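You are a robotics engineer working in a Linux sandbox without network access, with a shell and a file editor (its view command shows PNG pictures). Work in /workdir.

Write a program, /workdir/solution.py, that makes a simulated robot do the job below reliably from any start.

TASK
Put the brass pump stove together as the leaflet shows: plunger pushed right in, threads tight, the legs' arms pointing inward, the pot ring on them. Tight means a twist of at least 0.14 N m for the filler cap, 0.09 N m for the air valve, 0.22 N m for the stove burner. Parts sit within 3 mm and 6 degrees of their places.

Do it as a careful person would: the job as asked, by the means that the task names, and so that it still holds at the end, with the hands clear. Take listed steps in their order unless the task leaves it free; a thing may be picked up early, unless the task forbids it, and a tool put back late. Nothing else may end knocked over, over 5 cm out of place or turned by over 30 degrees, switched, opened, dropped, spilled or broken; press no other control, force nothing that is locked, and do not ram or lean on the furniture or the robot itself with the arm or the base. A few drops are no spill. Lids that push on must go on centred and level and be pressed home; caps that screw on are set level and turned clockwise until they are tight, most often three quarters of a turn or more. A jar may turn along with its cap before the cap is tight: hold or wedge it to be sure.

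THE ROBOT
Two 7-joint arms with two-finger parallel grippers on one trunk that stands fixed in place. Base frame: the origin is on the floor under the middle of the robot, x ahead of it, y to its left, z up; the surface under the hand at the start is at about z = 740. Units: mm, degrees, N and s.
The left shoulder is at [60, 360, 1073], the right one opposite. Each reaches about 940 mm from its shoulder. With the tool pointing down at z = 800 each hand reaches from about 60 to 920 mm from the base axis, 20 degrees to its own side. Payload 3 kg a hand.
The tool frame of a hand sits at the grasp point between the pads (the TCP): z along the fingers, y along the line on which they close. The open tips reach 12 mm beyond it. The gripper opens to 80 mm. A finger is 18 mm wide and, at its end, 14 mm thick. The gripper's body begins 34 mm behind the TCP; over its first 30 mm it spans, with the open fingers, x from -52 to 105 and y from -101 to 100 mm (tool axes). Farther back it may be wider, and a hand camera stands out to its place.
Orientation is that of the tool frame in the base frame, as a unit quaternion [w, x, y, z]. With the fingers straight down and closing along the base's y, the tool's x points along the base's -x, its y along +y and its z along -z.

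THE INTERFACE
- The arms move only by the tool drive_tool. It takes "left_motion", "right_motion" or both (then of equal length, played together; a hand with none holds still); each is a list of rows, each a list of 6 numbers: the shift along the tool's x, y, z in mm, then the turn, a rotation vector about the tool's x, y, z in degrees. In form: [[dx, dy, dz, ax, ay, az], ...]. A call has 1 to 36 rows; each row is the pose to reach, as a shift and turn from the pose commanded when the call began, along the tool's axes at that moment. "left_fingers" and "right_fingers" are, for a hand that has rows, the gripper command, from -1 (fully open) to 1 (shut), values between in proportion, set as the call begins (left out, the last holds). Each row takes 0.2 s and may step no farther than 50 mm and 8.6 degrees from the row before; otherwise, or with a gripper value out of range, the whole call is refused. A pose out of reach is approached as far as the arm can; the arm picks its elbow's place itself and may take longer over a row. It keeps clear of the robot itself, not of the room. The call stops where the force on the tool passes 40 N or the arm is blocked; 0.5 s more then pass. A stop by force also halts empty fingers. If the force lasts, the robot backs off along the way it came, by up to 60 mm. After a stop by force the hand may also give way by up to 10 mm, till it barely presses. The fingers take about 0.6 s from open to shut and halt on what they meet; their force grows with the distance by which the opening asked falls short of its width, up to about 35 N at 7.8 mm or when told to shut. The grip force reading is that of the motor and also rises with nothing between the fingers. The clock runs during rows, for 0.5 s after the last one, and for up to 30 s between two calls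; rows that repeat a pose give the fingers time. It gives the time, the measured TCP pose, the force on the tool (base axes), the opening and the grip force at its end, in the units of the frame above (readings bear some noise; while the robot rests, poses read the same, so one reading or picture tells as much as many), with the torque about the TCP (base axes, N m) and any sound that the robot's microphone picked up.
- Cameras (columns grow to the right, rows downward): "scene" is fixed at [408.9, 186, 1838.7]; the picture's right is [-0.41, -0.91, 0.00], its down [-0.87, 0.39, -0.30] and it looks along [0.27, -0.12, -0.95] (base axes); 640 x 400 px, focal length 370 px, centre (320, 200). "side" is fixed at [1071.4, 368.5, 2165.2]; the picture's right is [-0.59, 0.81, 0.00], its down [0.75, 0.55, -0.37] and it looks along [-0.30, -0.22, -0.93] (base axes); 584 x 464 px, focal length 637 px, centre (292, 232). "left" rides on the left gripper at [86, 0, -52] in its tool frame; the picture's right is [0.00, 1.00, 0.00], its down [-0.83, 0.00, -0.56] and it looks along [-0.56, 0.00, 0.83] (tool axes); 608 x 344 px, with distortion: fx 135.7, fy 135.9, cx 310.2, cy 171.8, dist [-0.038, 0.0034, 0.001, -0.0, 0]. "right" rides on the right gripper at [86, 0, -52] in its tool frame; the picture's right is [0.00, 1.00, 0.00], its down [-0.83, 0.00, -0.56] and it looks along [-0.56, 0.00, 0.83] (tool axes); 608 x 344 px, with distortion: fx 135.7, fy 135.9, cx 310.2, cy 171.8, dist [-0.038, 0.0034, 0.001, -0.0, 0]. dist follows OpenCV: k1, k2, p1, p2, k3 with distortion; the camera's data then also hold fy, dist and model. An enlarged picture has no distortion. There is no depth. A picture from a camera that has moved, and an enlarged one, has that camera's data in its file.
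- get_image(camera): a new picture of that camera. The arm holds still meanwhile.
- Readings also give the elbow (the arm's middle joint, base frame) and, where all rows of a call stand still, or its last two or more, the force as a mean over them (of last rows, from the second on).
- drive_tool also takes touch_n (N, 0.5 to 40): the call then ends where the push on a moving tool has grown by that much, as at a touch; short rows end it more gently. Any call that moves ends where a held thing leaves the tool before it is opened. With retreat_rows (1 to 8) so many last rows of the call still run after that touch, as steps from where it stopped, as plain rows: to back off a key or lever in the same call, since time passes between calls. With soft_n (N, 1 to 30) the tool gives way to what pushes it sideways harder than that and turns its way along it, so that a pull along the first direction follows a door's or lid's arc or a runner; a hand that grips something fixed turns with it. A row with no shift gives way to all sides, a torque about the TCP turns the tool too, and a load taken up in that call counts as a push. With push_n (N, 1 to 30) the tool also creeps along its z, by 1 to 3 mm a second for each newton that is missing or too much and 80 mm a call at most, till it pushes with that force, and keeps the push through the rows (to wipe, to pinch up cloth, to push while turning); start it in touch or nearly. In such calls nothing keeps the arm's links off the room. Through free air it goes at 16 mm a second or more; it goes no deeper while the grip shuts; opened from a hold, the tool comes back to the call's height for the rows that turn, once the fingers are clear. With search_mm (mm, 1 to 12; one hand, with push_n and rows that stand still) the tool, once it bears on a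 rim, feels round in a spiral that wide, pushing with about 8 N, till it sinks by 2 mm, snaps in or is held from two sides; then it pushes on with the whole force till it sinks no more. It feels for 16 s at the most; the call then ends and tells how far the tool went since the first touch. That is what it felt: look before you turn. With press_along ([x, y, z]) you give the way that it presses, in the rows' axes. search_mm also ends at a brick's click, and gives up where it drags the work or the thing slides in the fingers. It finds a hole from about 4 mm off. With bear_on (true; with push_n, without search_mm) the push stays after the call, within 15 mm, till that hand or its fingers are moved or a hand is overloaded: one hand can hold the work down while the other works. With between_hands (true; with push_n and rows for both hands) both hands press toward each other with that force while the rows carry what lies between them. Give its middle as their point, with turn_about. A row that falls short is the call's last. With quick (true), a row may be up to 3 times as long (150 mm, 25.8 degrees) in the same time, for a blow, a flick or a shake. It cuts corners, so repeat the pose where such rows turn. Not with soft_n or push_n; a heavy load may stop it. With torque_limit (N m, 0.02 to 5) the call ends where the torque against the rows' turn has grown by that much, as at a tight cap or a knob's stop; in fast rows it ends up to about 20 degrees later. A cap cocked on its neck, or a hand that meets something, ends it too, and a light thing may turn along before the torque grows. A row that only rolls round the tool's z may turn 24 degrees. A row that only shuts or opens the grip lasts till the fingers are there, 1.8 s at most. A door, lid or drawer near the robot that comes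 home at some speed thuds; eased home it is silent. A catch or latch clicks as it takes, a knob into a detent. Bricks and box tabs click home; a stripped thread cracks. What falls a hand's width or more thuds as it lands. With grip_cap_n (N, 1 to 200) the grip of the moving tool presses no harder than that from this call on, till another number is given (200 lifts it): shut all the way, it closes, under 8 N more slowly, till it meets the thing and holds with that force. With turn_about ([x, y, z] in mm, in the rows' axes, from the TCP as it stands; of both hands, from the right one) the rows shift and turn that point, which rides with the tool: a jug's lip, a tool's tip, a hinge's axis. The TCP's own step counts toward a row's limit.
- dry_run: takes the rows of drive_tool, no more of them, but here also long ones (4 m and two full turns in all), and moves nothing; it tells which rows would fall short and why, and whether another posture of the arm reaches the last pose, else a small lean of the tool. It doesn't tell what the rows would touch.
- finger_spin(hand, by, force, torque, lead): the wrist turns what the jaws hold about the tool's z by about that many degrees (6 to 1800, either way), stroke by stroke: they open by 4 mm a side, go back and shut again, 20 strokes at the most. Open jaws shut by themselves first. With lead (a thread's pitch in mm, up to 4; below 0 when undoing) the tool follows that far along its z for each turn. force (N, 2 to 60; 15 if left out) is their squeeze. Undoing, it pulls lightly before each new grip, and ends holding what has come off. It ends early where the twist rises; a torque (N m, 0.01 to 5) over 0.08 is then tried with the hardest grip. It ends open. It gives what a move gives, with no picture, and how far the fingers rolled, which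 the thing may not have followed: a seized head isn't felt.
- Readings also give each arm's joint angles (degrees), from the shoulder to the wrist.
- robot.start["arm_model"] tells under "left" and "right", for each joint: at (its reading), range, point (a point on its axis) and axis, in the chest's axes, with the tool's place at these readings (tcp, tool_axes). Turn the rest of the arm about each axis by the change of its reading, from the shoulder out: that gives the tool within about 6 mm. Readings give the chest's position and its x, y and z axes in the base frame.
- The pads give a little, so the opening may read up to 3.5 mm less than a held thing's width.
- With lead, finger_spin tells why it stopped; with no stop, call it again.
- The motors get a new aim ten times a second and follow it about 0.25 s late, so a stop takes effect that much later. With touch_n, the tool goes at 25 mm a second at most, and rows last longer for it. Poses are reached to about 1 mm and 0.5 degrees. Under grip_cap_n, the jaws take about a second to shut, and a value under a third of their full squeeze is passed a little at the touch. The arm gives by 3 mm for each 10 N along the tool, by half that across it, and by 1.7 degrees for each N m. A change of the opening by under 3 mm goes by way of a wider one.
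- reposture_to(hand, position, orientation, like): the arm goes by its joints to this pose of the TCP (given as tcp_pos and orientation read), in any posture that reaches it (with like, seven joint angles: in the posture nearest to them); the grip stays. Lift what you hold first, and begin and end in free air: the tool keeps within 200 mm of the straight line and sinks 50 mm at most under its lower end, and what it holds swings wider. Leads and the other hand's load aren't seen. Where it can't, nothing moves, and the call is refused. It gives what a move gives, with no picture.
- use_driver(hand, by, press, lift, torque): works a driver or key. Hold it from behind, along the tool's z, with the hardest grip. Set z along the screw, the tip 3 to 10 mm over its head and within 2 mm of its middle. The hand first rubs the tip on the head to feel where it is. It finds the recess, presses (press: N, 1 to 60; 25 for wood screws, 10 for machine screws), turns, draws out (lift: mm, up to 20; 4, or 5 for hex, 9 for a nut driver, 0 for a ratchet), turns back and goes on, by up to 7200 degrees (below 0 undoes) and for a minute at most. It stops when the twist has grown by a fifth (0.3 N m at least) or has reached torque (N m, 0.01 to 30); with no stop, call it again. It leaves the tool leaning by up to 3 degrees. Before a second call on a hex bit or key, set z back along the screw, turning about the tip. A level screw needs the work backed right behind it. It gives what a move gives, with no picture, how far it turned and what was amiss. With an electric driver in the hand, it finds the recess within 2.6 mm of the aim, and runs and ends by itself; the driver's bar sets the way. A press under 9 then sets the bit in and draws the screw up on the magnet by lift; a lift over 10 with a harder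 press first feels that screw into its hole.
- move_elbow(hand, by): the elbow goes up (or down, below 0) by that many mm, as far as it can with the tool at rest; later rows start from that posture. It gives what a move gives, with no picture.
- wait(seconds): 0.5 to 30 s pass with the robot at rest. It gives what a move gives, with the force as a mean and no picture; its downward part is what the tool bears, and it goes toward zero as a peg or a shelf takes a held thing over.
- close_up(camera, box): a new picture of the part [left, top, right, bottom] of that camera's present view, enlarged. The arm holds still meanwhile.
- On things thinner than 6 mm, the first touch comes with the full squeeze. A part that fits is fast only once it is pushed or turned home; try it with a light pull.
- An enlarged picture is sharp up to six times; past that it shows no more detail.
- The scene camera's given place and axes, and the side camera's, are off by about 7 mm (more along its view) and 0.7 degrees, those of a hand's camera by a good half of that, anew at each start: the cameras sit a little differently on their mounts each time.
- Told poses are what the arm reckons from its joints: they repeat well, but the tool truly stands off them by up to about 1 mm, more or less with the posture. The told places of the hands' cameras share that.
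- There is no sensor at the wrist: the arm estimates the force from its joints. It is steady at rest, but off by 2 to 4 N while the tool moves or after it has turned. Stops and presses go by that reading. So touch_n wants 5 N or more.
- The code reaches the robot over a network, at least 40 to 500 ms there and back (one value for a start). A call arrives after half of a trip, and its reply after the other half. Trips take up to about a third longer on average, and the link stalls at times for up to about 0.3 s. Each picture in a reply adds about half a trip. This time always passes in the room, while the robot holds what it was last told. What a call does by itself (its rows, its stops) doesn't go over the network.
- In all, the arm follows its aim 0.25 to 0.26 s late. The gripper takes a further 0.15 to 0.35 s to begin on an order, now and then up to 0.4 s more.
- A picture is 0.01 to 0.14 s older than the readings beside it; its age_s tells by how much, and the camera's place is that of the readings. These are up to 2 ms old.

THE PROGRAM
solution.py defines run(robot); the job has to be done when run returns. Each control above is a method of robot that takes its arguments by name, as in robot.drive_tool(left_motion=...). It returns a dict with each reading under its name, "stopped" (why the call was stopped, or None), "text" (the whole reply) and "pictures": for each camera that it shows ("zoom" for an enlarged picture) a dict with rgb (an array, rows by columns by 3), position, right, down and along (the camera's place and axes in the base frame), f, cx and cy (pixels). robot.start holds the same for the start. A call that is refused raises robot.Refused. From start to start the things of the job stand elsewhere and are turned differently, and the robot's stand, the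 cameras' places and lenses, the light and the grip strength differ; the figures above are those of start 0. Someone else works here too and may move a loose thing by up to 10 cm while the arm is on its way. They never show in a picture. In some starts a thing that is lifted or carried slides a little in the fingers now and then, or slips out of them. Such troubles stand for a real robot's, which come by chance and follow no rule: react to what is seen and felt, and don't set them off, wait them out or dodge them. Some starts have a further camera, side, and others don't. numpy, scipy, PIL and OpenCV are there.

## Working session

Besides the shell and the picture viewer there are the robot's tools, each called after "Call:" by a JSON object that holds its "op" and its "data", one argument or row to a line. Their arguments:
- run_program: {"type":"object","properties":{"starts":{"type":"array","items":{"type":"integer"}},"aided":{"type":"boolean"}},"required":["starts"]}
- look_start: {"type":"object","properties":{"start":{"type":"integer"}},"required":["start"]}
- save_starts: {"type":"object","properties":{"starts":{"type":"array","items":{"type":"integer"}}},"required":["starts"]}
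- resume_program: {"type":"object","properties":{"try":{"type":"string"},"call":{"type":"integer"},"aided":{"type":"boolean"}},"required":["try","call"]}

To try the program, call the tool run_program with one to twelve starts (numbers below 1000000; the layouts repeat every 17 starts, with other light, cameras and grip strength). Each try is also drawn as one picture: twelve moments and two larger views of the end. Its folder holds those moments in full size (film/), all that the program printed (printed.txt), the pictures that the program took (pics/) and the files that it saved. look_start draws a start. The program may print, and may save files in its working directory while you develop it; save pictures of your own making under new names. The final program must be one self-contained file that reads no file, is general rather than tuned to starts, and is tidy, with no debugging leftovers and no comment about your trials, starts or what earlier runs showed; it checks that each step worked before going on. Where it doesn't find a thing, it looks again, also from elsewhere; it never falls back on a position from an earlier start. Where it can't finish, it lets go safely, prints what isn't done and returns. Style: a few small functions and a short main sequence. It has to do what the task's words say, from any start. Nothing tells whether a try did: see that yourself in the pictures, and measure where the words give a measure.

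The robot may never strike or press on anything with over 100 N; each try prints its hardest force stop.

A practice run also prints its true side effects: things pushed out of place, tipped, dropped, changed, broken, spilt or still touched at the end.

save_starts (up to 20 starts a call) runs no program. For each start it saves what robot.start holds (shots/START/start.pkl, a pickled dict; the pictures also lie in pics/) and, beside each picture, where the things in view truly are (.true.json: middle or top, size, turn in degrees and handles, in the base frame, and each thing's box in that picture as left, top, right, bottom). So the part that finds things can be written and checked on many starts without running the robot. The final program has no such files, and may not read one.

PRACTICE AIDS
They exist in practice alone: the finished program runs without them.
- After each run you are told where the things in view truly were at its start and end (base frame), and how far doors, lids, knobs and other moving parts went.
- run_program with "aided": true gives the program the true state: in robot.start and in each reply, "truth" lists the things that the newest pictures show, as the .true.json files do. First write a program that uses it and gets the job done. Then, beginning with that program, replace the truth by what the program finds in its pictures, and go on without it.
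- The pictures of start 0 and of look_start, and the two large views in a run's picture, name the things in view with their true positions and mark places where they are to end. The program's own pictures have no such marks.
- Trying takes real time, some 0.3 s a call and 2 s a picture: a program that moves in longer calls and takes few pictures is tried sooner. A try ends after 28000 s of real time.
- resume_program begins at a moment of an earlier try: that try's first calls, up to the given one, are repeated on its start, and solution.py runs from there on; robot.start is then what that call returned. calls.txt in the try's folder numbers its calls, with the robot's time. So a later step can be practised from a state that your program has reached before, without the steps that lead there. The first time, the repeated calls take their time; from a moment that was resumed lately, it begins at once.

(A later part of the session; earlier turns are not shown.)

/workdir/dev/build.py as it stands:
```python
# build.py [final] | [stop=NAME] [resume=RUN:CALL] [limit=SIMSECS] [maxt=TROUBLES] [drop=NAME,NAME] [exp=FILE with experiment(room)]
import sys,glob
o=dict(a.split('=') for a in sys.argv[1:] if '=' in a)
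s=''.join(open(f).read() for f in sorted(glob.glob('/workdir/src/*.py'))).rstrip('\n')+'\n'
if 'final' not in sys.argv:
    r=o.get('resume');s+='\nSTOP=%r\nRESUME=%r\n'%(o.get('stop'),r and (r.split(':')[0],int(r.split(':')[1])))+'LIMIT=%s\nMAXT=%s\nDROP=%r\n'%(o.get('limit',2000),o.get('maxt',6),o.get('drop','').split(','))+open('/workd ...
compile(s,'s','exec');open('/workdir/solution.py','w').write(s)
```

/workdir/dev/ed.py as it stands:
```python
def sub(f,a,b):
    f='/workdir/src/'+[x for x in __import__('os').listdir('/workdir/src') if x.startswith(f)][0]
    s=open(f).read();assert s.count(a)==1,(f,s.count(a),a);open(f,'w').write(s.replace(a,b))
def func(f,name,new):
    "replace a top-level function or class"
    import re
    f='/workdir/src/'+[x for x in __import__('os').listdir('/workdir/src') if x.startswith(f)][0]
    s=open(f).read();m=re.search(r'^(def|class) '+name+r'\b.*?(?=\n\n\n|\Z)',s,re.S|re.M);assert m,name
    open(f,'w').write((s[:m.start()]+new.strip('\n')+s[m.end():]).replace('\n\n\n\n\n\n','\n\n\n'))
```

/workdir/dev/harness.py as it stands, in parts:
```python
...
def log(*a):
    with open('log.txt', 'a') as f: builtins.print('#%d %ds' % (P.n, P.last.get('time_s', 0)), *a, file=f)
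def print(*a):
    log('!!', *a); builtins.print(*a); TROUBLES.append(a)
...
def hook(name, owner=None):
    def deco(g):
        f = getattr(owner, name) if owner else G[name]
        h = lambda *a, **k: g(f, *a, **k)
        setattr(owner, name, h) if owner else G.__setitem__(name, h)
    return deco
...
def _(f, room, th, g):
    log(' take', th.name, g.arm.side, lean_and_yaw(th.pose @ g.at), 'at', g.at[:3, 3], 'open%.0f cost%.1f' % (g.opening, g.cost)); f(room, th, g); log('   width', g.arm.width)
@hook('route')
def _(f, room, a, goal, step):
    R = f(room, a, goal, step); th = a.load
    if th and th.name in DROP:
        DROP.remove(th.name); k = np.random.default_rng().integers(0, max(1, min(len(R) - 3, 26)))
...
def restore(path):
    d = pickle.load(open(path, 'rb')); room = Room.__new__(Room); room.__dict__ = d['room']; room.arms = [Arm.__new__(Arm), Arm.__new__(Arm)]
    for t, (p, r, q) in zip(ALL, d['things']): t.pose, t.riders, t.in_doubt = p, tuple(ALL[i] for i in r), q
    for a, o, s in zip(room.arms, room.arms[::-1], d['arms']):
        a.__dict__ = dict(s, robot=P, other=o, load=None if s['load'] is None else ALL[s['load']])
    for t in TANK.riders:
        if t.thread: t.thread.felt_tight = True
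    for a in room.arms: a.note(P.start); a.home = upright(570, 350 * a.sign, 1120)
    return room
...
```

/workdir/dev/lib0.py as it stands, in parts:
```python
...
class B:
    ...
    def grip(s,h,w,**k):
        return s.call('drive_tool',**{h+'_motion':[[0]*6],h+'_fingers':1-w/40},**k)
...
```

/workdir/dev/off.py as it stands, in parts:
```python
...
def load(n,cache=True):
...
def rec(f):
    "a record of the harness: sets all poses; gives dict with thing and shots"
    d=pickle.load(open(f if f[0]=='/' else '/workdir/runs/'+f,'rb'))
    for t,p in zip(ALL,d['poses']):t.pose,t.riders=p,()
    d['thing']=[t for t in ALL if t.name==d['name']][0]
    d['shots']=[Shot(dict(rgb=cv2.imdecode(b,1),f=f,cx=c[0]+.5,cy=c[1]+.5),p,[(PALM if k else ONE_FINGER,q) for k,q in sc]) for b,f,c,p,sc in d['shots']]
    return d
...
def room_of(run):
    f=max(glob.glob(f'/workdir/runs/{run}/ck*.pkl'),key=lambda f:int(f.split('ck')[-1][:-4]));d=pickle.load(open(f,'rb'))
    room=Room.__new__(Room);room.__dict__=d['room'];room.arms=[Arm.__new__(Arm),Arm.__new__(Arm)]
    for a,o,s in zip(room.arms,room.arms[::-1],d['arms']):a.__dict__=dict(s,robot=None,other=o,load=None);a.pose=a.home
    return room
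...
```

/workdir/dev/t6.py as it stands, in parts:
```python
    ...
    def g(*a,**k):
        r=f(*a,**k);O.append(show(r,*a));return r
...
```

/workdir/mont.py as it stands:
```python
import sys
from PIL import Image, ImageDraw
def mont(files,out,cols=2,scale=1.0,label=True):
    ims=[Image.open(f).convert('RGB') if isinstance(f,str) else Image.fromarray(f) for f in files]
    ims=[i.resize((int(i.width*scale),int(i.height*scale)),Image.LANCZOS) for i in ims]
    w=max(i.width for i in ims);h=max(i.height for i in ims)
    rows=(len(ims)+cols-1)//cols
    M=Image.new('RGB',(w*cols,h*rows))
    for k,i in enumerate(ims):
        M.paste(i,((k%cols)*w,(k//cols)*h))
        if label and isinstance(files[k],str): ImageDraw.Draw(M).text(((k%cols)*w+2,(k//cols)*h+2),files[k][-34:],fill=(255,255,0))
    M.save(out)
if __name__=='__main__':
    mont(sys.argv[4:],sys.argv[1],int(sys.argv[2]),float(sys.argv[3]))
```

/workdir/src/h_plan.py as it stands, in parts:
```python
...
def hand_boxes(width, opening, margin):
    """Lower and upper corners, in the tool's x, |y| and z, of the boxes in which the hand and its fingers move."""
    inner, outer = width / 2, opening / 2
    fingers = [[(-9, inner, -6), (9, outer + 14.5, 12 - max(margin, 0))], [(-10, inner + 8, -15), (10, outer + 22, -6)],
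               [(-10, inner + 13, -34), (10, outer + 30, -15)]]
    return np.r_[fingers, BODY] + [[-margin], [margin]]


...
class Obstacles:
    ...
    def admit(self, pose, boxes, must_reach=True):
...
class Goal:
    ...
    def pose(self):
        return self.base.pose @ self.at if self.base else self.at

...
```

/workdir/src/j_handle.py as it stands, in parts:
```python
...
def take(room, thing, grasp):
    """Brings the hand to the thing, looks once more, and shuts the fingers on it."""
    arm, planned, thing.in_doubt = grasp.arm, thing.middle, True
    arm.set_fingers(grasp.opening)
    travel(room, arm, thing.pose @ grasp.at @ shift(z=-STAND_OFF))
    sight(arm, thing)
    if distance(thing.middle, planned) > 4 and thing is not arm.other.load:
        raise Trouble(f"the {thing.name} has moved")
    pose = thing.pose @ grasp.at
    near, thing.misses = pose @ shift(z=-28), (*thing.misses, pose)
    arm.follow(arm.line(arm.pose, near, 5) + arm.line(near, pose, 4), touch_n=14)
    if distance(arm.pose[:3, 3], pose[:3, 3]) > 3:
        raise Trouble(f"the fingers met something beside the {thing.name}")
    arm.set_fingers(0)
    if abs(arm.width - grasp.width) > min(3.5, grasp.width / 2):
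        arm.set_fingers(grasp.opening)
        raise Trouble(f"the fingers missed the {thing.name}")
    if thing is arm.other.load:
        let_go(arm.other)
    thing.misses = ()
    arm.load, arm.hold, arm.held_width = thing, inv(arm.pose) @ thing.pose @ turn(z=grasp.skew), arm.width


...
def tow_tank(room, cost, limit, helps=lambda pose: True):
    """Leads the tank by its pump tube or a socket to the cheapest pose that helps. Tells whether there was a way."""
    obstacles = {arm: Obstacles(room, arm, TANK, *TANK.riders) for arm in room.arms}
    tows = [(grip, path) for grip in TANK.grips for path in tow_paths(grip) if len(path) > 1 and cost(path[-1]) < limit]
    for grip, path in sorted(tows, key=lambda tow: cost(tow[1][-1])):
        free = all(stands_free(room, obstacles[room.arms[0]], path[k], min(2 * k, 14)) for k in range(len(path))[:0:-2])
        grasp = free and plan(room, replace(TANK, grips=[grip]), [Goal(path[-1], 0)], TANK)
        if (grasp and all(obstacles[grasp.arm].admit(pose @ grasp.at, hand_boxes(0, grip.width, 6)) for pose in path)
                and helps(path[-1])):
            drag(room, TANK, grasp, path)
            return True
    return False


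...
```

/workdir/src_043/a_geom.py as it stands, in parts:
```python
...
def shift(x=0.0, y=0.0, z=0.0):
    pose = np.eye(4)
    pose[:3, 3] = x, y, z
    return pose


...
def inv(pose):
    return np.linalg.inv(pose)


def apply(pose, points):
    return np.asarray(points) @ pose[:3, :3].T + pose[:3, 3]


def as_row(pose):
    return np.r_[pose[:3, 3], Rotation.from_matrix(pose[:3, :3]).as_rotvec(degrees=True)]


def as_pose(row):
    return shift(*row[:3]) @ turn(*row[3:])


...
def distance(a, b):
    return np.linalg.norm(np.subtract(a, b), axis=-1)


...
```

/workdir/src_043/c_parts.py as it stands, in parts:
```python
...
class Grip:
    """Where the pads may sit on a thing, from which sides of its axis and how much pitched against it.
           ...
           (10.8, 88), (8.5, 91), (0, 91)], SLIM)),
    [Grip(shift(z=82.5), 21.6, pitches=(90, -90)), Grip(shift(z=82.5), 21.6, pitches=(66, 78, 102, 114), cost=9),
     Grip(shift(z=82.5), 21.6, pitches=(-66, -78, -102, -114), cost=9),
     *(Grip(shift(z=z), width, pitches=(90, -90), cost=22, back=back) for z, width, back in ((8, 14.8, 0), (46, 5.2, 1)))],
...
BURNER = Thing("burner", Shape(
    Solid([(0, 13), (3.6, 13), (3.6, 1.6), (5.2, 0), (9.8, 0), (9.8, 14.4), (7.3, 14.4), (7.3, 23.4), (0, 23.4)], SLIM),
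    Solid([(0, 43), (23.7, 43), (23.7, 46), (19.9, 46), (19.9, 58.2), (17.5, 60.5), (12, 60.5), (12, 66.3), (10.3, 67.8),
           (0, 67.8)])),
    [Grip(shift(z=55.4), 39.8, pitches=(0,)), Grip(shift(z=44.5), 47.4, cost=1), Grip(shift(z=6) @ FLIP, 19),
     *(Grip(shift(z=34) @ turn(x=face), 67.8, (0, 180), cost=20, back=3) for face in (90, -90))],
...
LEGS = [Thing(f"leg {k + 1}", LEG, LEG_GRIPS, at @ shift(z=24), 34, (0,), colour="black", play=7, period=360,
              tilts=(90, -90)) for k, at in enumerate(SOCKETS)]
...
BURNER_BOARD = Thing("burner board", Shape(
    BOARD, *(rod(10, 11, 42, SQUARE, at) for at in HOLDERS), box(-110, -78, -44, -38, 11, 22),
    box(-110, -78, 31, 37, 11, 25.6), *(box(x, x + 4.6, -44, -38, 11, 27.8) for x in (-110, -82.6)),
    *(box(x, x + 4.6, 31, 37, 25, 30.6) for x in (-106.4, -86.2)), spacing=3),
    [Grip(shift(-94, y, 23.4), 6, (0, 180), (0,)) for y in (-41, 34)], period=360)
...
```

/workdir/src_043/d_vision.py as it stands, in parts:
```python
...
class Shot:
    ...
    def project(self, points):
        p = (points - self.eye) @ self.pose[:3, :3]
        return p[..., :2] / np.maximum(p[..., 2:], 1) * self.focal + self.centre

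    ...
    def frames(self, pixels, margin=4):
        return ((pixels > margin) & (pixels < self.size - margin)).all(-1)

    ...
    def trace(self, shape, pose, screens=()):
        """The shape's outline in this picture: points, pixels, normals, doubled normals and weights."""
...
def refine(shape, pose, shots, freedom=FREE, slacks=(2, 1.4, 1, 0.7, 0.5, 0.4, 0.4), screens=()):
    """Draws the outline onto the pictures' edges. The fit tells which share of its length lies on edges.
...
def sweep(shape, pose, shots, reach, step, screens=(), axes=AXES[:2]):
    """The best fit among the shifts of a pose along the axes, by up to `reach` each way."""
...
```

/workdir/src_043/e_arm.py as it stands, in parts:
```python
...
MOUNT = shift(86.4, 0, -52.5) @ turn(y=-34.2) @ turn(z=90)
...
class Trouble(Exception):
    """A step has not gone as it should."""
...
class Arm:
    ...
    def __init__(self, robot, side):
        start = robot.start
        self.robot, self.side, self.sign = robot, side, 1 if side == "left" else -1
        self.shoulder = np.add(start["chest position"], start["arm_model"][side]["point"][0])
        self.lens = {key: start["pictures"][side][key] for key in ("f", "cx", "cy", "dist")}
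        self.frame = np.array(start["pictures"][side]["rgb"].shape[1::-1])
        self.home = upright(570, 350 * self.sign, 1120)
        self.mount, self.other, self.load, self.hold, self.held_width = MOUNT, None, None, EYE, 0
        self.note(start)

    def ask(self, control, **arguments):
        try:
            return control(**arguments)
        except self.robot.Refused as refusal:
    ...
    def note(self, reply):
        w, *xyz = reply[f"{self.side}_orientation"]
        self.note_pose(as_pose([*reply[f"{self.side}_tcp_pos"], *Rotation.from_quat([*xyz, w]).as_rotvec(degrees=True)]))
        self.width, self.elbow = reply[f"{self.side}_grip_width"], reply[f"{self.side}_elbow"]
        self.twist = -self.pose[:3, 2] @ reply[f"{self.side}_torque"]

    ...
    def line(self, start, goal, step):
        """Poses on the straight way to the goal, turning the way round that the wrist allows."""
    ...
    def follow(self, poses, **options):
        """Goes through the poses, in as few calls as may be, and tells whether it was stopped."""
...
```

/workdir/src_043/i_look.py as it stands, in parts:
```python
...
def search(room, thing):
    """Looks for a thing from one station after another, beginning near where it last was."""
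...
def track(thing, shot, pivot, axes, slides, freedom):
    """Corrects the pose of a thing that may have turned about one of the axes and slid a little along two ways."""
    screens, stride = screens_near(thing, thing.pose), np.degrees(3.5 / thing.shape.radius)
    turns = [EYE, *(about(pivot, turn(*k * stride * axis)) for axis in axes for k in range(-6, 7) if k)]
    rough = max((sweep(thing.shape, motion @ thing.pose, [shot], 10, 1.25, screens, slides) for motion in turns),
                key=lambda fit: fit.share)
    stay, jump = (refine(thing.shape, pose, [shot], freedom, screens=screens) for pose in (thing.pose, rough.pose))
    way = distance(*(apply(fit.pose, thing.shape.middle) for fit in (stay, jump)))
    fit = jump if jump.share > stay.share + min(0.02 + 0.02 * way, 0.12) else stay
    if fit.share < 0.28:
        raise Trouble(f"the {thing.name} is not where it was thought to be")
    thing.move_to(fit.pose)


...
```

```bash
cd /workdir/dev; export OMP_NUM_THREADS=1; ls ../runs/044_start101/pics | head -5; ls ../runs/044_start101/pics | wc -l; cat ../src/f_calib.py; cat > u24.py <<'EOF'
from off import *
import re
for run in sorted(glob.glob('/workdir/runs/04[34]_*')):
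    T={}
    for l in open(run+'/trace.txt'):
        v=[np.array(x.split(),float) for x in re.findall(r'\[(.*?)\]',l)];T[int(l.split()[0])]=(v[0],v[3])
    room=room_of(run.split('/')[-1]);D=[[],[]]
    for f in sorted(glob.glob(run+'/s[0-9]*.pkl')):
        n=int(f[-8:-4]);d=pickle.load(open(f,'rb'))
        if n-1 not in T:continue
        for k,a in enumerate(room.arms):
            p=d['shots'][-1][3]@inv(a.mount)
            if distance(p[:3,3],T[n-1][k])<10:D[k].append(apply(inv(p),T[n-1][k]))
    print(run[-8:],*[(np.mean(x,0).round(1),np.std(x,0).round(1)) for x in D],*[as_row(a.mount@inv(MOUNT)).round(1) for a in room.arms])
EOF
python u24.py | sed 's/array//g; s/  */ /g'
```

```text
000_left.json
000_left.png
000_right.json
000_right.png
000_scene.json
186
# ---------------------------------------------------------------- the cameras' mounts

OPEN_FINGERS = Shape(*(Solid(s.profile, s.section, at @ s.at) for s in FINGER for at in finger_places(80)))


def mount_by_fingers(mount, picture):
    """The mount, shifted till the open fingers lie where the picture shows them."""
    shots = [Shot(picture, mount)]
    rough = sweep(OPEN_FINGERS, EYE, shots, 12, 1.2, axes=np.eye(3))
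    return inv(refine(OPEN_FINGERS, rough.pose, shots, SLIDE, (1, 0.6, 0.4, 0.3, 0.2, 0.2)).pose) @ mount


def common_spots(shots):
    """For pairs of shots: their numbers and the rays, in each camera's frame, to spots that both show."""
    sift, found = cv2.SIFT_create(1200, contrastThreshold=0.015), []
    for shot in shots:
        spots, looks = sift.detectAndCompute(cv2.cvtColor(shot.rgb, cv2.COLOR_RGB2GRAY), None)
        pixels = np.reshape([spot.pt for spot in spots], (-1, 2)) - 0.25
        found.append((unit(np.c_[pixels - shot.centre, np.full(len(pixels), shot.focal)]), looks))
    for i, j in combinations(range(len(shots)), 2):
        if np.linalg.norm(shots[i].eye - shots[j].eye) > 50 and min(len(found[i][0]), len(found[j][0])) > 1:
            pairs = [(best.queryIdx, best.trainIdx) for best, second in
                     cv2.BFMatcher().knnMatch(found[i][1], found[j][1], k=2) if best.distance < 0.7 * second.distance]
            first, second = np.array(pairs, int).reshape(-1, 2).T
            yield i, j, found[i][0][first], found[j][0][second]


def calibrate(views, finger_pictures):
    """Turns each camera on its mount till the rays to common spots meet, and corrects the (arm, shot) views."""
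    arms, spots = list(finger_pictures), list(common_spots([shot for _, shot in views]))
    tools = [shot.pose @ inv(arm.mount) for arm, shot in views]
    mounts = [mount_by_fingers(arm.mount, finger_pictures[arm]) for arm in arms]

    def set_mounts(turns):
        for arm, mount, degrees in zip(arms, mounts, turns.reshape(-1, 3)):
            arm.mount = turn(*degrees) @ mount
        for (arm, shot), tool in zip(views, tools):
            shot.pose = tool @ arm.mount

    def misses(turns):
        set_mounts(turns)
        errors = [turns / 4]
        for i, j, first, second in spots:
            a, b = views[i][1].pose, views[j][1].pose
            planes = unit(np.cross(a[:3, 3] - b[:3, 3], first @ a[:3, :3].T))
            errors.append(np.degrees((planes * (second @ b[:3, :3].T)).sum(1)))
        return np.concatenate(errors)

    turns = np.zeros(3 * len(arms))
    for spread in (1, 0.3, 0.1):
        turns = least_squares(misses, turns, loss="cauchy", f_scale=spread).x
    set_mounts(turns)


_start85 (([ 0. , 0.2, -0.2]), ([0.4, 0.4, 0.4])) (([-0.1, 0.3, 0.2]), ([0.6, 0.7, 0.4])) [-4.4 -0.6 5. 0.1 -0.2 0.4] [ 3.2 0.9 2.7 0.6 -0. -0.4]
_start87 (([ 0.1, -0. , -0.2]), ([0.5, 0.4, 0.4])) (([0.2, 0.2, 0.3]), ([0.9, 0.7, 0.3])) [-3.6 -3.4 4.4 -0.3 -0.2 -0.1] [-2.9 2.6 1.5 -0.3 0. -0.1]
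_start88 (([ 0.2, -0.1, -0.1]), ([0.4, 0.4, 0.4])) (([0.2, 0.1, 0.4]), ([0.8, 0.7, 0.4])) [ 0.4 4.6 -0.3 -0.2 -0. 0.1] [-5. -2.6 6.8 0.1 0.4 0.4]
_start89 (([ 0.1, -0.3, -0.2]), ([0.4, 0.4, 0.4])) (([0.2, 0.2, 0.3]), ([0.8, 0.9, 0.3])) [-5.4 0.1 4.4 0.7 -0.3 -0.2] [10.5 -2.3 -2.2 0. 0. 0.6]
_start92 (([0.1, 0.1, 0.1]), ([0.5, 0.4, 0.3])) (([0.1, 0.2, 0.5]), ([0.8, 0.9, 0.4])) [-1.2 0.3 0.9 0.1 -0. 0.1] [ 3.8 -2.7 -2.8 -0.2 0.4 0.1]
_start93 (([ 0.1, 0.1, -0.4]), ([0.4, 0.4, 0.4])) (([ 0.2, -0. , 0.1]), ([0.7, 0.5, 0.4])) [-2.5 2.6 9.1 0.2 0.1 -0.2] [ 3.5 5. -3.9 -0.6 -0.1 -0.5]
_start94 (([ 0.1, 0. , -0.2]), ([0.4, 0.4, 0.3])) (([0.2, 0.6, 0.2]), ([0.8, 0.5, 0.3])) [ 4.1 1.9 -6.8 -0. 0.1 0.4] [ 0.3 -0.7 4.6 -0.3 -0.1 0.1]
_start96 (([-0.2, 0.1, -0.3]), ([0.3, 0.4, 0.3])) (([-0.6, 0.3, 0.2]), ([0.5, 0.4, 0.4])) [ 1.1 -0.3 0.6 0.2 0.1 -0.1] [ 2.3 -2.4 -3.2 0.1 -0.1 0.6]
_start97 (([ 0.2, -0.2, 0. ]), ([0.4, 0.4, 0.3])) (([ 0.7, -0.2, 0.4]), ([0.6, 0.7, 0.3])) [-5. -3.1 4.4 0. 0.4 0.2] [-1.2 -3.1 0.5 0.3 0.1 0. ]
_start98 (([ 0.2, -0.1, -0. ]), ([0.4, 0.5, 0.4])) (([ 0.4, -0.2, 0.3]), ([0.7, 0.7, 0.4])) [-0.9 1. 0.2 -0.5 -0.3 0. ] [-0.9 4.1 -2.5 0.1 -0.1 -0.6]
_start99 (([-0.3, -0.1, -0. ]), ([0.4, 0.3, 0.3])) (([-0.7, -0.4, 0.3]), ([0.7, 0.5, 0.3])) [-4.1 2.5 4. 0.2 -0. 0.1] [-8.5 0.7 6.4 0.2 -0.2 0.5]
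start100 (([ 0. , 0.1, -0.1]), ([0.4, 0.4, 0.3])) (([-0.2, 0.2, 0.1]), ([0.5, 0.7, 0.4])) [-5.7 1.4 4.7 -0.2 -0. -0. ] [-4.2 1. 0.8 0.2 0.2 -0.5]
start101 (([ 0. , -0.2, 0.2]), ([0.3, 0.3, 0.3])) (([ 1.9, -0.6, -2.3]), ([0.4, 0.6, 0.3])) [ 2.8 -2.2 -7.3 0.1 0.1 0.2] [ 5.8 -1.9 -7.8 -0.2 -0.4 -0.1]
start102 (([-0. , 0.2, -0.2]), ([0.3, 0.4, 0.4])) (([-0.2, 0.1, 0.2]), ([0.4, 0.6, 0.3])) [-1.2 -6. 2.9 -0.2 0.3 -0.2] [ 1.5 -1.6 -5.8 0.1 0. 0. ]
start103 (([ 0.2, -0.1, 0.1]), ([0.4, 0.4, 0.4])) (([ 0.8, -0. , -0.7]), ([1. , 0.6, 0.4])) [ 3.2 2.1 -4.7 -0.6 0.4 -0.5] [ 6.9 -1. -7. -0.4 -0.1 -0. ]
start104 (([-0.2, -0. , -0.3]), ([0.4, 0.4, 0.4])) (([-0.2, -0.2, 0.3]), ([0.9, 0.6, 0.4])) [ 5.1 -1.6 -6.3 0.4 -0.3 -0.5] [ 4.4 -1.4 -2.1 -0.1 0.1 0. ]
start105 (([-0.1, 0.2, 0.1]), ([0.5, 0.4, 0.3])) (([-0.2, -0.2, 0.4]), ([0.8, 0.6, 0.3])) [-6.8 2.6 0.7 0.2 -0.2 -0.2] [ 7.5 0.4 -5.2 -0.2 0.7 -0.4]
start106 (([ 0. , 0.2, -0.1]), ([0.4, 0.4, 0.3])) (([-0.3, 0.4, 0.2]), ([0.4, 0.6, 0.4])) [-5.2 -2.2 1.9 -0. -0. 0.1] [-1.2 0.3 -1.9 -0.2 0.2 -0.2]
start107 (([ 0.3, -0. , -0.1]), ([0.4, 0.4, 0.3])) (([ 0.7, -0.1, 0.3]), ([0.7, 0.6, 0.4])) [-1.5 -1.4 -1. -0.1 -0.2 0. ] [-2.9 3.9 4.4 -0. -0.4 0. ]
start108 (([ 0. , 0.4, -0.2]), ([0.3, 0.4, 0.4])) (([-0.1, 0.3, 0.2]), ([0.6, 0.8, 0.3])) [-3.2 1.8 6.1 -0.3 -0.1 0. ] [-2.4 1. 4. 0.1 0.1 0.1]
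start109 (([-0. , 0.3, -0.1]), ([0.4, 0.4, 0.3])) (([-0.1, 0.1, 0.2]), ([0.7, 0.7, 0.4])) [-1. -0.2 -2.1 -0.1 -0.2 -0.3] [-3.2 0.5 2.3 0.3 0.5 0.1]
start110 (([ 0. , -0.2, -0.3]), ([0.4, 0.4, 0.3])) (([ 0.3, -0.2, 0. ]), ([0.6, 0.7, 0.5])) [-4.5 -0.9 -1.6 -0.3 0.1 -0.2] [-0.5 -1.4 -3.3 0.4 -0.4 -0.4]
start111 (([-0.2, -0. , -0.2]), ([0.3, 0.4, 0.4])) (([ 0.1, -0. , 0.2]), ([0.7, 0.8, 0.4])) [-0.7 2.9 -4.3 0.3 0.3 0.4] [-5.6 -0.6 3.4 0.1 0.3 -0.3]
```

```bash
cd /workdir/dev; export OMP_NUM_THREADS=1; cat ../runs/044_start101/pics/000_right.json | tr -d ' \n'; echo; python - <<'EOF'
from off import *
for d in sorted(glob.glob('/workdir/shots/*/start.pkl'),key=lambda f:int(f.split('/')[-2])):
    s=pickle.load(open(d,'rb'));out=[]
    for side in('left','right'):
        w,*xyz=s[side+'_orientation'];T=as_pose([*s[side+'_tcp_pos'],*Rotation.from_quat([*xyz,w]).as_rotvec(degrees=True)])
        p=s['pictures'][side];C=as_pose([*p['position'],*Rotation.from_matrix(np.c_[p['right'],p['down'],p['along']]).as_rotvec(degrees=True)])
        M=inv(T)@C;out+=[M[:3,3].round(1),as_row(inv(MOUNT)@M)[3:].round(1)]
    print(d.split('/')[-2],*out)
EOF
```

```text
{"position":[476.7,-231.7,1115.0],"right":[-0.0001,1.0,0.0008],"down":[0.8256,-0.0004,0.5642],"along":[0.5642,0.0008,-0.8256],"f":135.7,"cx":310.2,"cy":171.8,"fy":135.9,"dist":[-0.038,0.0034,0.001,-0.0,0],"model":"radial","age_s":0.02}
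0 [ 86.7  -0.1 -52.5] [-0.  0. -0.] [ 87.3   0.  -52.7] [-0. -0.  0.]
1 [ 86.5  -0.3 -52.5] [0.  0.1 0. ] [ 86.3  -0.7 -52.4] [-0.   0.1  0.1]
2 [ 86.3   0.3 -52.5] [-0.  0. -0.] [ 86.    0.8 -52.9] [-0.   0.  -0.1]
3 [ 86.4   0.3 -52.7] [-0.1  0.1 -0.1] [ 86.5   0.9 -52.4] [-0.1  0.  -0. ]
4 [ 86.6  -0.3 -52.1] [-0.   0.1 -0.1] [ 86.8  -0.8 -52.7] [-0.1  0.1 -0.1]
5 [ 86.1   0.1 -52.5] [ 0.1  0.1 -0. ] [ 85.8   0.3 -52.5] [0.1 0.  0.1]
6 [ 86.6  -0.1 -52.2] [-0.1 -0.  -0. ] [ 87.3  -0.6 -52.8] [-0.  0. -0.]
7 [ 86.5   0.2 -52.1] [-0.  -0.1 -0. ] [ 86.3   0.6 -52.3] [-0.  -0.1  0. ]
8 [ 86.7   0.1 -52.4] [ 0.1 -0.   0.1] [ 87.3   0.2 -53.1] [0.1 0.  0.2]
9 [ 86.4   0.4 -52.3] [-0.   0.  -0.1] [ 86.9   0.2 -52.3] [-0.1 -0.  -0. ]
10 [ 86.1   0.2 -52.5] [-0.1  0.  -0.1] [ 85.7   0.4 -52.7] [-0. -0. -0.]
11 [ 86.4  -0.3 -52.4] [ 0.1 -0.   0.1] [ 86.6  -0.7 -52.7] [ 0.1 -0.   0.2]
12 [ 86.   -0.1 -52.1] [ 0.1 -0.1  0. ] [ 85.6  -0.3 -52.6] [ 0.1 -0.1  0. ]
13 [ 86.1   0.  -52.5] [ 0.1 -0.  -0. ] [ 85.5  -0.1 -52.3] [ 0.  0. -0.]
14 [ 86.4   0.2 -52.4] [0.1 0.1 0. ] [ 86.    0.9 -52.8] [ 0. -0.  0.]
15 [ 86.3   0.1 -52.6] [-0.   0.1 -0. ] [ 86.7   1.2 -52.9] [-0.   0.   0.1]
16 [ 85.9  -0.3 -52.3] [ 0.   0.  -0.1] [ 85.7   0.1 -52.9] [0. 0. 0.]
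```

Call:
{"op": "save_starts", "data": {
  "starts": [101,103]
}}

```text
shots/101: start.pkl, pics/000_scene.true.json, pics/000_right.true.json, pics/000_left.true.json, pics/000_side.true.json
shots/103: start.pkl, pics/000_scene.true.json, pics/000_right.true.json, pics/000_left.true.json, pics/000_side.true.json
```

```bash
cd /workdir/dev; export OMP_NUM_THREADS=1; python - <<'EOF'
from off import *
for n in (101,103):
    s=pickle.load(open(f'/workdir/shots/{n}/start.pkl','rb'));out=[]
    for side in('left','right'):
        w,*xyz=s[side+'_orientation'];T=as_pose([*s[side+'_tcp_pos'],*Rotation.from_quat([*xyz,w]).as_rotvec(degrees=True)])
        p=s['pictures'][side];C=as_pose([*p['position'],*Rotation.from_matrix(np.c_[p['right'],p['down'],p['along']]).as_rotvec(degrees=True)])
        M=inv(T)@C;out+=[M[:3,3].round(1),as_row(inv(MOUNT)@M)[3:].round(1)]
    print(n,*out)
EOF
grep -n "MOUNT" ../src/*.py | cut -c1-170
```

```text
101 [ 86.4   0.3 -52.4] [-0.1  0.1 -0. ] [ 85.    0.7 -50.1] [-0.1  0.   0. ]
103 [ 86.2   0.1 -52.5] [-0.1 -0.1 -0.1] [ 85.    0.6 -52. ] [-0.1 -0.1 -0.1]
../src/e_arm.py:4:MOUNT = shift(86.4, 0, -52.5) @ turn(y=-34.2) @ turn(z=90)
../src/e_arm.py:47:        self.mount, self.other, self.load, self.hold, self.held_width = MOUNT, None, None, EYE, 0
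../src/e_arm.py:150:        self.note_pose(as_pose([*picture["position"], *axes.as_rotvec(degrees=True)]) @ inv(MOUNT))
../src/i_look.py:11:    return upright(x, arm.sign * y, TABLE + 340, arm.sign * yaw) @ turn(y=-lean) @ shift(*-MOUNT[:3, 3])
../src/i_look.py:35:        pose = upright(*eye) @ shift(*-MOUNT[:3, 3])
```

```bash
cd /workdir/dev; python lg.py 044_start106 50 92 -a | cut -c1-200;  python lg.py 044_start106 292 322 -a | cut -c1-200; grep -E "^(29[3-9]|30[0-2]) " ../runs/044_start106/trace.txt | sed 's/  */ /g' | cut -d']' -f4 | tr '\n' ' '; cd ..; python mont.py v/a.png 2 1 runs/044_start106/v0296.jpg runs/044_start106/v0317.jpg; ls runs/044_start106/v0[23]*; ls runs/044_start106/film
```

```text
== 044_start106
  #57 inspect tank True sh 0.62/0.57/0.57 [705.4 34.4 798.] tilt0 yaw138 d1
  #61 inspect pot ring True sh 0.66/0.65/0.65 [799.7 351.6 767.9] tilt0 yaw28 d1
  #66 inspect ring True sh 0.79/0.74/0.74 [729.9 -250.6 761.] tilt0 yaw-1 d1
  #71 inspect dish True sh 0.77/0.70/0.70 [645.8 436. 758.] tilt0 yaw0 d2
  #76 inspect burner True sh 0.63/0.61/0.60 [876.9 -149.6 785.9] tilt0 yaw-0 d1
  #80 inspect spreader True sh 0.87/0.81/0.81 [599.2 -160.1 756.8] tilt32 yaw-99 d0
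  #85 inspect cap True sh 0.61/0.61/0.59 [803.1 232.4 763.] tilt0 yaw-1 d1
  #89 inspect valve True sh 0.58/0.55/0.55 [921.5 292.5 753.8] tilt0 yaw151 d1
#89 204s PLACE_TANK TANK
  #89 take tank left [0 0 -101.5] at [46.5 -80.5 53.6] open30 cost0.3
  #92 sight tank sh 0.62/0.62 d [-0.5 -0.7 0] [0 0 0.1]
== 044_start106
  #292 check_seat valve sh 0.32/0.67 d [-0.1 -0.1 -0.2] [-0.1 -0.3 17.]
  #292 seat [-0.2 0.1 0.3]
#292 564s PLUNGER
  #292 take plunger right [0 0 90.5] at [0 8.1 82.5] open38 cost19.7
  #296 sight plunger sh 0.61/0.61 d [0.1 0.7 0] [0 0 -0.4]
  #299 !! Trouble: the fingers missed the plunger.
  #306 inspect tank True sh 0.67/0.60/0.60 [693.2 41.3 798.] tilt0 yaw-90 d0
  #312 inspect plunger True sh 0.70/0.67/0.66 [651. -256.1 773.6] tilt90 yaw1 d1
  #312 take plunger right [0.3 -1.6 90.8] at [0 8.1 82.5] open38 cost23.0
  #315 sight plunger sh 0.62/0.62 d [0.2 -0.1 0] [0 0 -0.3]
  #317 width 21.1
  #320 sight tank sh 0.57/0.57 d [-0.3 -0.3 0] [0 0 -0.1]
  #322 sight_load plunger sh 0.29/0.55 d [1. -0.3 2.1] [-3.9 0 -1.]
 [ 570 -348 1122  [ 570 -348 1121  [ 651 -292 826  [ 651 -292 780  [ 650 -292 780  [ 650 -292 780  [ 650 -292 780  [ 651 -292 826  [ 570 -350 1120 runs/044_start106/v0204.jpg
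runs/044_start106/v0209.jpg
runs/044_start106/v0214.jpg
runs/044_start106/v0222.jpg
runs/044_start106/v0223.jpg
runs/044_start106/v0226.jpg
runs/044_start106/v0231.jpg
runs/044_start106/v0232.jpg
runs/044_start106/v0240.jpg
runs/044_start106/v0241.jpg
runs/044_start106/v0244.jpg
runs/044_start106/v0247.jpg
runs/044_start106/v0253.jpg
runs/044_start106/v0259.jpg
runs/044_start106/v0265.jpg
runs/044_start106/v0271.jpg
runs/044_start106/v0277.jpg
runs/044_start106/v0283.jpg
runs/044_start106/v0291.jpg
runs/044_start106/v0292.jpg
runs/044_start106/v0296.jpg
runs/044_start106/v0306.jpg
runs/044_start106/v0312.jpg
runs/044_start106/v0315.jpg
runs/044_start106/v0320.jpg
runs/044_start106/v0322.jpg
runs/044_start106/v0330.jpg
runs/044_start106/v0331.jpg
runs/044_start106/v0336.jpg
runs/044_start106/v0341.jpg
runs/044_start106/v0342.jpg
runs/044_start106/v0348.jpg
runs/044_start106/v0349.jpg
runs/044_start106/v0353.jpg
runs/044_start106/v0360.jpg
runs/044_start106/v0365.jpg
00_0s.png
01_61s.png
02_97s.png
03_216s.png
04_316s.png
05_391s.png
06_540s.png
07_672s.png
08_923s.png
09_1281s.png
10_1431s.png
11_1632s.pngTraceback (most recent call last):
  File "/workdir/mont.py", line 14, in <module>
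    mont(sys.argv[4:],sys.argv[1],int(sys.argv[2]),float(sys.argv[3]))
    ~~~~^^^^^^^^^^^^^^^^^^^^^^^^^^^^^^^^^^^^^^^^^^^^^^^^^^^^^^^^^^^^^^
  File "/workdir/mont.py", line 4, in mont
    ims=[Image.open(f).convert('RGB') if isinstance(f,str) else Image.fromarray(f) for f in files]
         ~~~~~~~~~~^^^
    fp = builtins.open(filename, "rb")
FileNotFoundError: [Errno 2] No such file or directory: 'runs/044_start106/v0317.jpg'
```

```bash
cd /workdir; python mont.py v/a.png 2 0.9 runs/044_start106/film/06_540s.png runs/044_start106/film/07_672s.png runs/044_start106/film/08_923s.png runs/044_start106/v0353.jpg; grep -E "^(34[7-9]|35[0-5]) " runs/044_start106/trace.txt | sed 's/  */ /g' | cut -c1-170; grep -E "^#(29[2-9]|30[0-9]) " runs/044_start106/log.txt
```

```text
347 drive_tool [693 41 894] [25 39 2 88 -2 53 -3] [ 298 246 1266] [ 569 -350 1120] [ 9 -9 -7 121 -1 67 2] [ 94 -365 1398]
350 drive_tool [693 41 894] [25 39 2 88 -2 53 -3] [ 298 246 1266] [ 569 -350 1120] [ 8 -9 -7 121 -1 67 2] [ 94 -365 1398]
351 drive_tool [ 570 349 1121] [ 11 -9 -9 121 -2 68 3] [ 95 367 1398] [ 569 -349 1120] [ 8 -9 -7 121 -1 67 2] [ 94 -365 1398]
352 drive_tool [ 570 349 1121] [ 11 -9 -9 121 -2 68 3] [ 95 367 1398] [ 856 -129 835] [ 22 66 0 54 -43 52 -89] [ 360 -242 1124]
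354 drive_tool [ 570 349 1121] [ 11 -9 -9 121 -2 68 3] [ 95 367 1398] [ 856 -129 835] [ 22 66 0 54 -43 52 -89] [ 360 -242 1124]
355 drive_tool [ 570 349 1121] [ 11 -9 -9 121 -2 68 2] [ 95 367 1398] [ 837 -110 872] [ 23 59 0 61 -44 54 -87] [ 348 -236 1164]
#292 564s    check_seat air valve sh 0.32/0.67 d [-0.1 -0.1 -0.2] [-0.1 -0.3 17. ] 
#292 564s    seat [-0.2  0.1  0.3]
#292 564s STEP fit_part pump plunger cpu158 real1295
#292 564s  take pump plunger right [ 0.   0.  90.5] at [ 0.   8.1 82.5] open38 cost19.7
#296 574s    sight pump plunger sh 0.61/0.61 d [0.1 0.7 0. ] [-0.   0.  -0.4] 
#299 580s !! Trouble: the fingers missed the pump plunger.
#306 592s   inspect tank True sh 0.67/0.60/0.60 [693.2  41.3 798. ] tilt0 yaw-90 d0 
```

View /workdir/v/a.png

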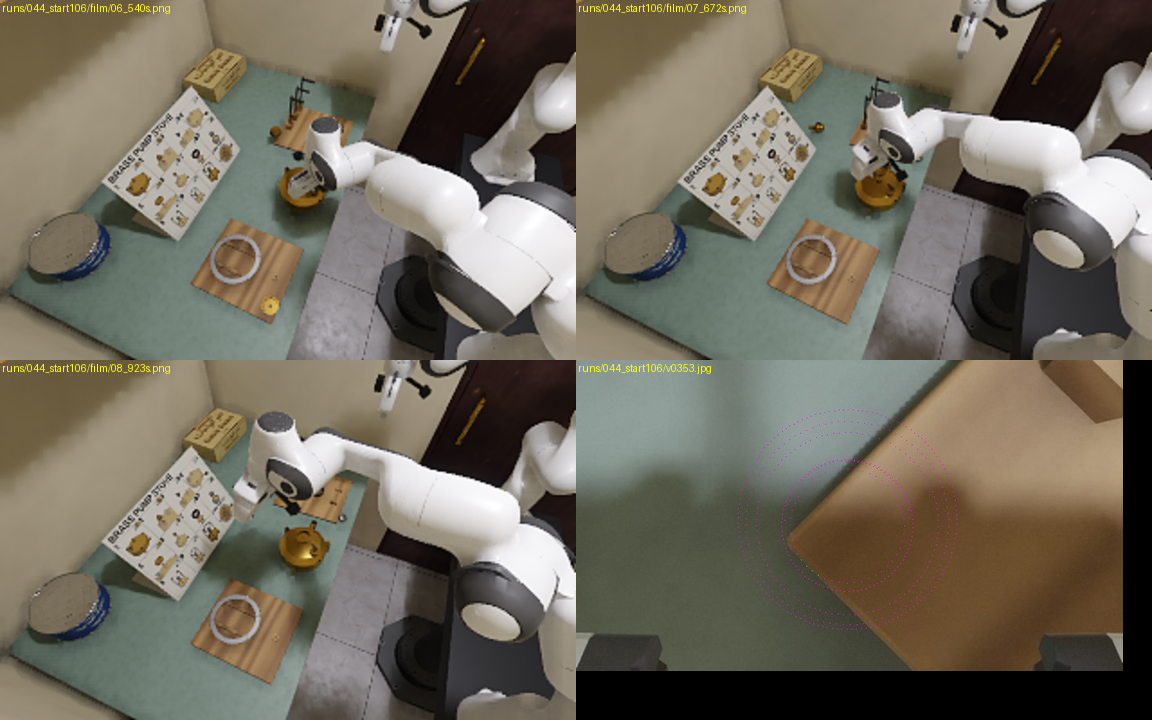

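```bash
cd /workdir/dev; export OMP_NUM_THREADS=1; python - <<'EOF'
from off import *
for n in (76,296,312,315,353,365,463):
    d=rec(f'044_start106/s{n:04d}.pkl');B=BURNER_BOARD
    r=sweep(B.shape,B.pose,d['shots'],8,1);f=refine(B.shape,r.pose,d['shots'],np.diag([3,3,0,0,0,0.]))
    print(n,d['name'],B.pose[:3,3].round(1),(f.pose[:3,3]-B.pose[:3,3]).round(1),round(f.share,2),[bool(s.frames(s.project(BURNER.middle),0)) for s in d['shots']])
EOF
grep -h -A4 "take pump plunger" ../runs/04[34]_*/log.txt | grep -E "width|missed" | awk '{print $NF}' | tr '\n' ' '; grep -E "^(31[3-9]|32[0-9]) " ../runs/044_start106/trace.txt | sed 's/  */ /g' | cut -d']' -f4 | tr '\n' ' '; sed -n '296,300p;316,319p' ../runs/044_start106/calls.txt
```

```text
76 burner [ 744.6 -250.8  740. ] [-0.4  0.1  0. ] 0.44 [True, True]
296 pump plunger [ 744.6 -250.8  740. ] [0.1 2.5 0. ] 0.33 [False]
312 pump plunger [ 744.6 -250.8  740. ] [0.1 0.1 0. ] 0.29 [False, False]
315 pump plunger [ 744.6 -250.8  740. ] [0.8 1.7 0. ] 0.33 [False]
353 burner [ 744.6 -250.8  740. ] [5.2 1.4 0. ] 0.8 [True]
365 burner [ 744.6 -250.8  740. ] [4.  1.2 0. ] 0.52 [True, True]
463 burner [ 744.6 -250.8  740. ] [3.5 1.2 0. ] 0.51 [True, True]
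21.0 20.8 20.5 20.7 20.5 20.7 20.4 20.4 20.7 20.9 20.6 20.6 20.6 20.5 20.8 20.7 plunger. 21.1 20.8 20.5 20.9 20.5 20.6  [ 727 -175 893  [ 651 -294 827  [ 651 -293 781  [ 652 -293 781  [ 652 -292 826  [692 11 930  [ 692 -154 808  [ 692 -153 778  [ 691 -147 777  [ 692 -147 778  [692 -79 780  [692 -79 780  [692 -81 825  [692 -81 825 296 574.4 s close_up
297 577.7 s drive_tool
298 579.0 s drive_tool
299 580.2 s drive_tool
300 581.3 s drive_tool
316 616.5 s drive_tool
317 617.8 s drive_tool
318 620.1 s drive_tool
319 623.7 s drive_tool
```

```bash
cd /workdir; python mont.py v/a.png 2 0.9 runs/044_start100/v0565.jpg runs/044_start100/v0584.jpg; python - <<'EOF'
import re,glob,collections,numpy as np
S=collections.defaultdict(list)
for f in glob.glob('/workdir/runs/04[0-4]_*/log.txt')+glob.glob('/workdir/runs/03[45]_*/log.txt'):
    for l in open(f):
        m=re.search(r'(sight_load|sight|check_seat) (.*?) sh ([\d.]+)/([\d.]+)',l)
        if m:S[m[1],re.sub(r' \d','',m[2])].append(max(float(m[3]),float(m[4])))
for k,v in sorted(S.items()):print(k,len(v),np.sort(v)[:9].tolist(),np.median(v))
EOF
```

```text
('check_seat', 'air valve') 79 [0.2, 0.52, 0.56, 0.57, 0.58, 0.59, 0.59, 0.59, 0.61] 0.67
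('check_seat', 'burner') 72 [0.45, 0.5, 0.51, 0.54, 0.57, 0.57, 0.58, 0.6, 0.6] 0.65
('check_seat', 'filler cap') 88 [0.39, 0.39, 0.4, 0.41, 0.43, 0.44, 0.45, 0.45, 0.46] 0.52
('check_seat', 'flame ring') 35 [0.46, 0.58, 0.59, 0.63, 0.64, 0.66, 0.67, 0.67, 0.67] 0.72
('check_seat', 'flame spreader') 35 [0.58, 0.6, 0.69, 0.7, 0.76, 0.76, 0.77, 0.78, 0.79] 0.84
('check_seat', 'leg') 94 [0.26, 0.35, 0.38, 0.39, 0.42, 0.44, 0.47, 0.48, 0.49] 0.64
('check_seat', 'pot ring') 28 [0.09, 0.4, 0.43, 0.44, 0.45, 0.45, 0.46, 0.47, 0.5] 0.52
('check_seat', 'pump plunger') 38 [0.25, 0.26, 0.46, 0.46, 0.47, 0.48, 0.51, 0.51, 0.51] 0.56
('check_seat', 'spirit dish') 38 [0.45, 0.47, 0.48, 0.49, 0.5, 0.53, 0.54, 0.55, 0.55] 0.595
('sight', 'air valve') 61 [0.33, 0.38, 0.44, 0.44, 0.44, 0.44, 0.46, 0.46, 0.49] 0.57
('sight', 'burner') 65 [0.04, 0.08, 0.49, 0.49, 0.5, 0.51, 0.52, 0.53, 0.55] 0.61
('sight', 'burner board') 19 [0.33, 0.38, 0.39, 0.4, 0.4, 0.41, 0.41, 0.42, 0.43] 0.43
('sight', 'filler cap') 51 [0.06, 0.07, 0.1, 0.48, 0.5, 0.5, 0.51, 0.52, 0.52] 0.58
('sight', 'flame ring') 42 [0.06, 0.45, 0.47, 0.48, 0.49, 0.5, 0.5, 0.52, 0.52] 0.61
('sight', 'flame spreader') 56 [0.47, 0.49, 0.5, 0.54, 0.54, 0.54, 0.55, 0.55, 0.55] 0.65
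('sight', 'leg') 111 [0.37, 0.44, 0.48, 0.48, 0.49, 0.5, 0.5, 0.5, 0.5] 0.59
('sight', 'pot ring') 39 [0.42, 0.42, 0.47, 0.5, 0.52, 0.52, 0.53, 0.53, 0.54] 0.6
('sight', 'pump plunger') 71 [0.46, 0.51, 0.51, 0.53, 0.54, 0.54, 0.55, 0.55, 0.55] 0.59
('sight', 'spirit dish') 50 [0.05, 0.07, 0.1, 0.47, 0.57, 0.58, 0.58, 0.59, 0.59] 0.655
('sight', 'tank') 2309 [0.05, 0.29, 0.33, 0.34, 0.34, 0.34, 0.35, 0.35, 0.35] 0.59
('sight_load', 'air valve') 46 [0.42, 0.46, 0.46, 0.47, 0.48, 0.5, 0.5, 0.51, 0.51] 0.56
('sight_load', 'burner') 60 [0.46, 0.47, 0.48, 0.49, 0.49, 0.49, 0.5, 0.51, 0.51] 0.57
('sight_load', 'filler cap') 44 [0.51, 0.52, 0.54, 0.54, 0.55, 0.55, 0.56, 0.56, 0.57] 0.6
('sight_load', 'flame ring') 38 [0.57, 0.58, 0.58, 0.61, 0.61, 0.61, 0.63, 0.63, 0.63] 0.68
('sight_load', 'flame spreader') 48 [0.47, 0.5, 0.51, 0.53, 0.54, 0.55, 0.55, 0.58, 0.6] 0.695
('sight_load', 'leg') 100 [0.25, 0.28, 0.4, 0.41, 0.41, 0.45, 0.51, 0.52, 0.52] 0.62
('sight_load', 'pot ring') 36 [0.09, 0.09, 0.09, 0.09, 0.13, 0.33, 0.36, 0.37, 0.4] 0.445
('sight_load', 'pump plunger') 58 [0.42, 0.49, 0.52, 0.52, 0.53, 0.53, 0.54, 0.54, 0.54] 0.56
('sight_load', 'spirit dish') 45 [0.55, 0.57, 0.59, 0.6, 0.6, 0.61, 0.62, 0.62, 0.63] 0.67
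```

View /workdir/v/a.png

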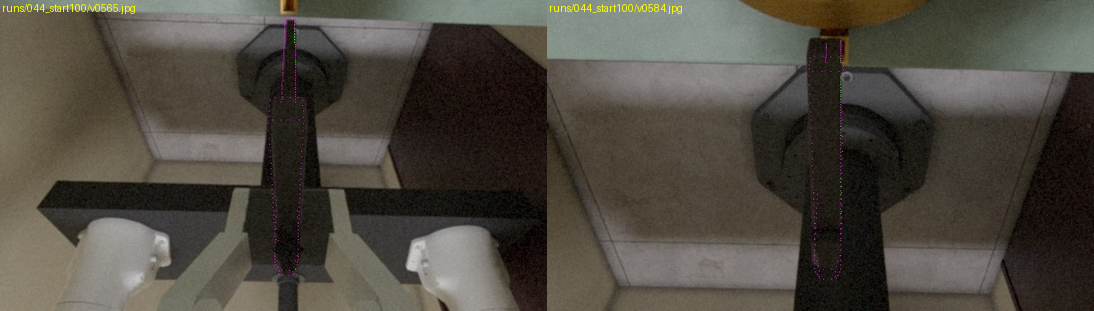

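```bash
cd /workdir/dev; export OMP_NUM_THREADS=1; python - <<'EOF'
from ed import *
sub('e','''        self.note(start)

''','''        self.note(start)
        off = apply(inv(self.pose @ MOUNT), start["pictures"][side]["position"])
        self.told_mount = MOUNT @ shift(*off * (np.abs(off) > 1.3))

''')
sub('e','*axes.as_rotvec(degrees=True)]) @ inv(MOUNT))','*axes.as_rotvec(degrees=True)]) @ inv(self.told_mount))')
sub('j','''    arm.follow(arm.line(arm.pose, near, 5) + arm.line(near, pose, 4), touch_n=14)
    if distance(arm.pose[:3, 3], pose[:3, 3]) > 3:
''','''    touched = arm.follow(arm.line(arm.pose, near, 5) + arm.line(near, pose, 4), touch_n=14)
    if distance(arm.pose[:3, 3], pose[:3, 3]) > (3 if touched else 5):
''')
sub('j','''        if (grasp and all(obstacles[grasp.arm].admit(pose @ grasp.at, hand_boxes(0, grip.width, 6)) for pose in path)
                and helps(path[-1])):
''','''        boxes = hand_boxes(0, grip.width, 6)
        if (grasp and grasp.cost < 26 and all(obstacles[grasp.arm].admit(pose @ grasp.at, boxes) for pose in path)
                and helps(path[-1])):
''')
sub('c','[Grip(shift(z=82.5), 21.6, pitches=(90, -90)), Grip(shift(z=82.5), 21.6, pitches=(66, 78, 102, 114), cost=9),\n     Grip(shift(z=82.5), 21.6, pitches=(-66, -78, -102, -114), cost=9),',
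 '[Grip(shift(z=82.5), 21.6, pitches=(90, -90), back=5.6),\n     Grip(shift(z=82.5), 21.6, pitches=(66, 78, 102, 114, -66, -78, -102, -114), cost=9),')
sub('i','''    if fit.share < 0.28:
        raise Trouble(f"the {thing.name} is not where''','''    # A black leg shows only faintly against the robot's black stand.
    if fit.share < (0.16 if thing in LEGS else 0.28):
        raise Trouble(f"the {thing.name} is not where''')
EOF
sed -i 's/a.__dict__ = dict(s, robot=P/a.__dict__ = dict({"told_mount": MOUNT, **s}, robot=P/' harness.py
python - <<'EOF'
import re
s=open('/workdir/dev/harness.py').read()
s=s.replace("""g.cost)); f(room, th, g); log('   width', g.arm.width)""","""g.cost)); f(room, th, g)
@hook('set_fingers', Arm)
def _(f, arm, opening, *a):
    f(arm, opening, *a)
    if not opening and sys._getframe(2).f_code.co_name == 'take': log('   width', arm.width)""")
open('/workdir/dev/harness.py','w').write(s)
EOF
python t6.py 1 3; cd ..; python dev/build.py limit=2600 maxt=7
```

```text
1 cpu36 sim731 tank:L tank:R cap:L valv:L burn:R>(768,-372,135) plun:R dish:L burn:R ring:R spre:R^11>^11 1:R^13>^11 2:R^13>^11 3:R^13>^11 pot:L>
3 cpu32 sim738 tank:L tank:L tank:R cap:L^13!>^36 valv:L plun:R dish:L burn:R ring:R spre:R 1:R^13>^11 2:R^13>^11 3:R^7>^6 pot:L>
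```

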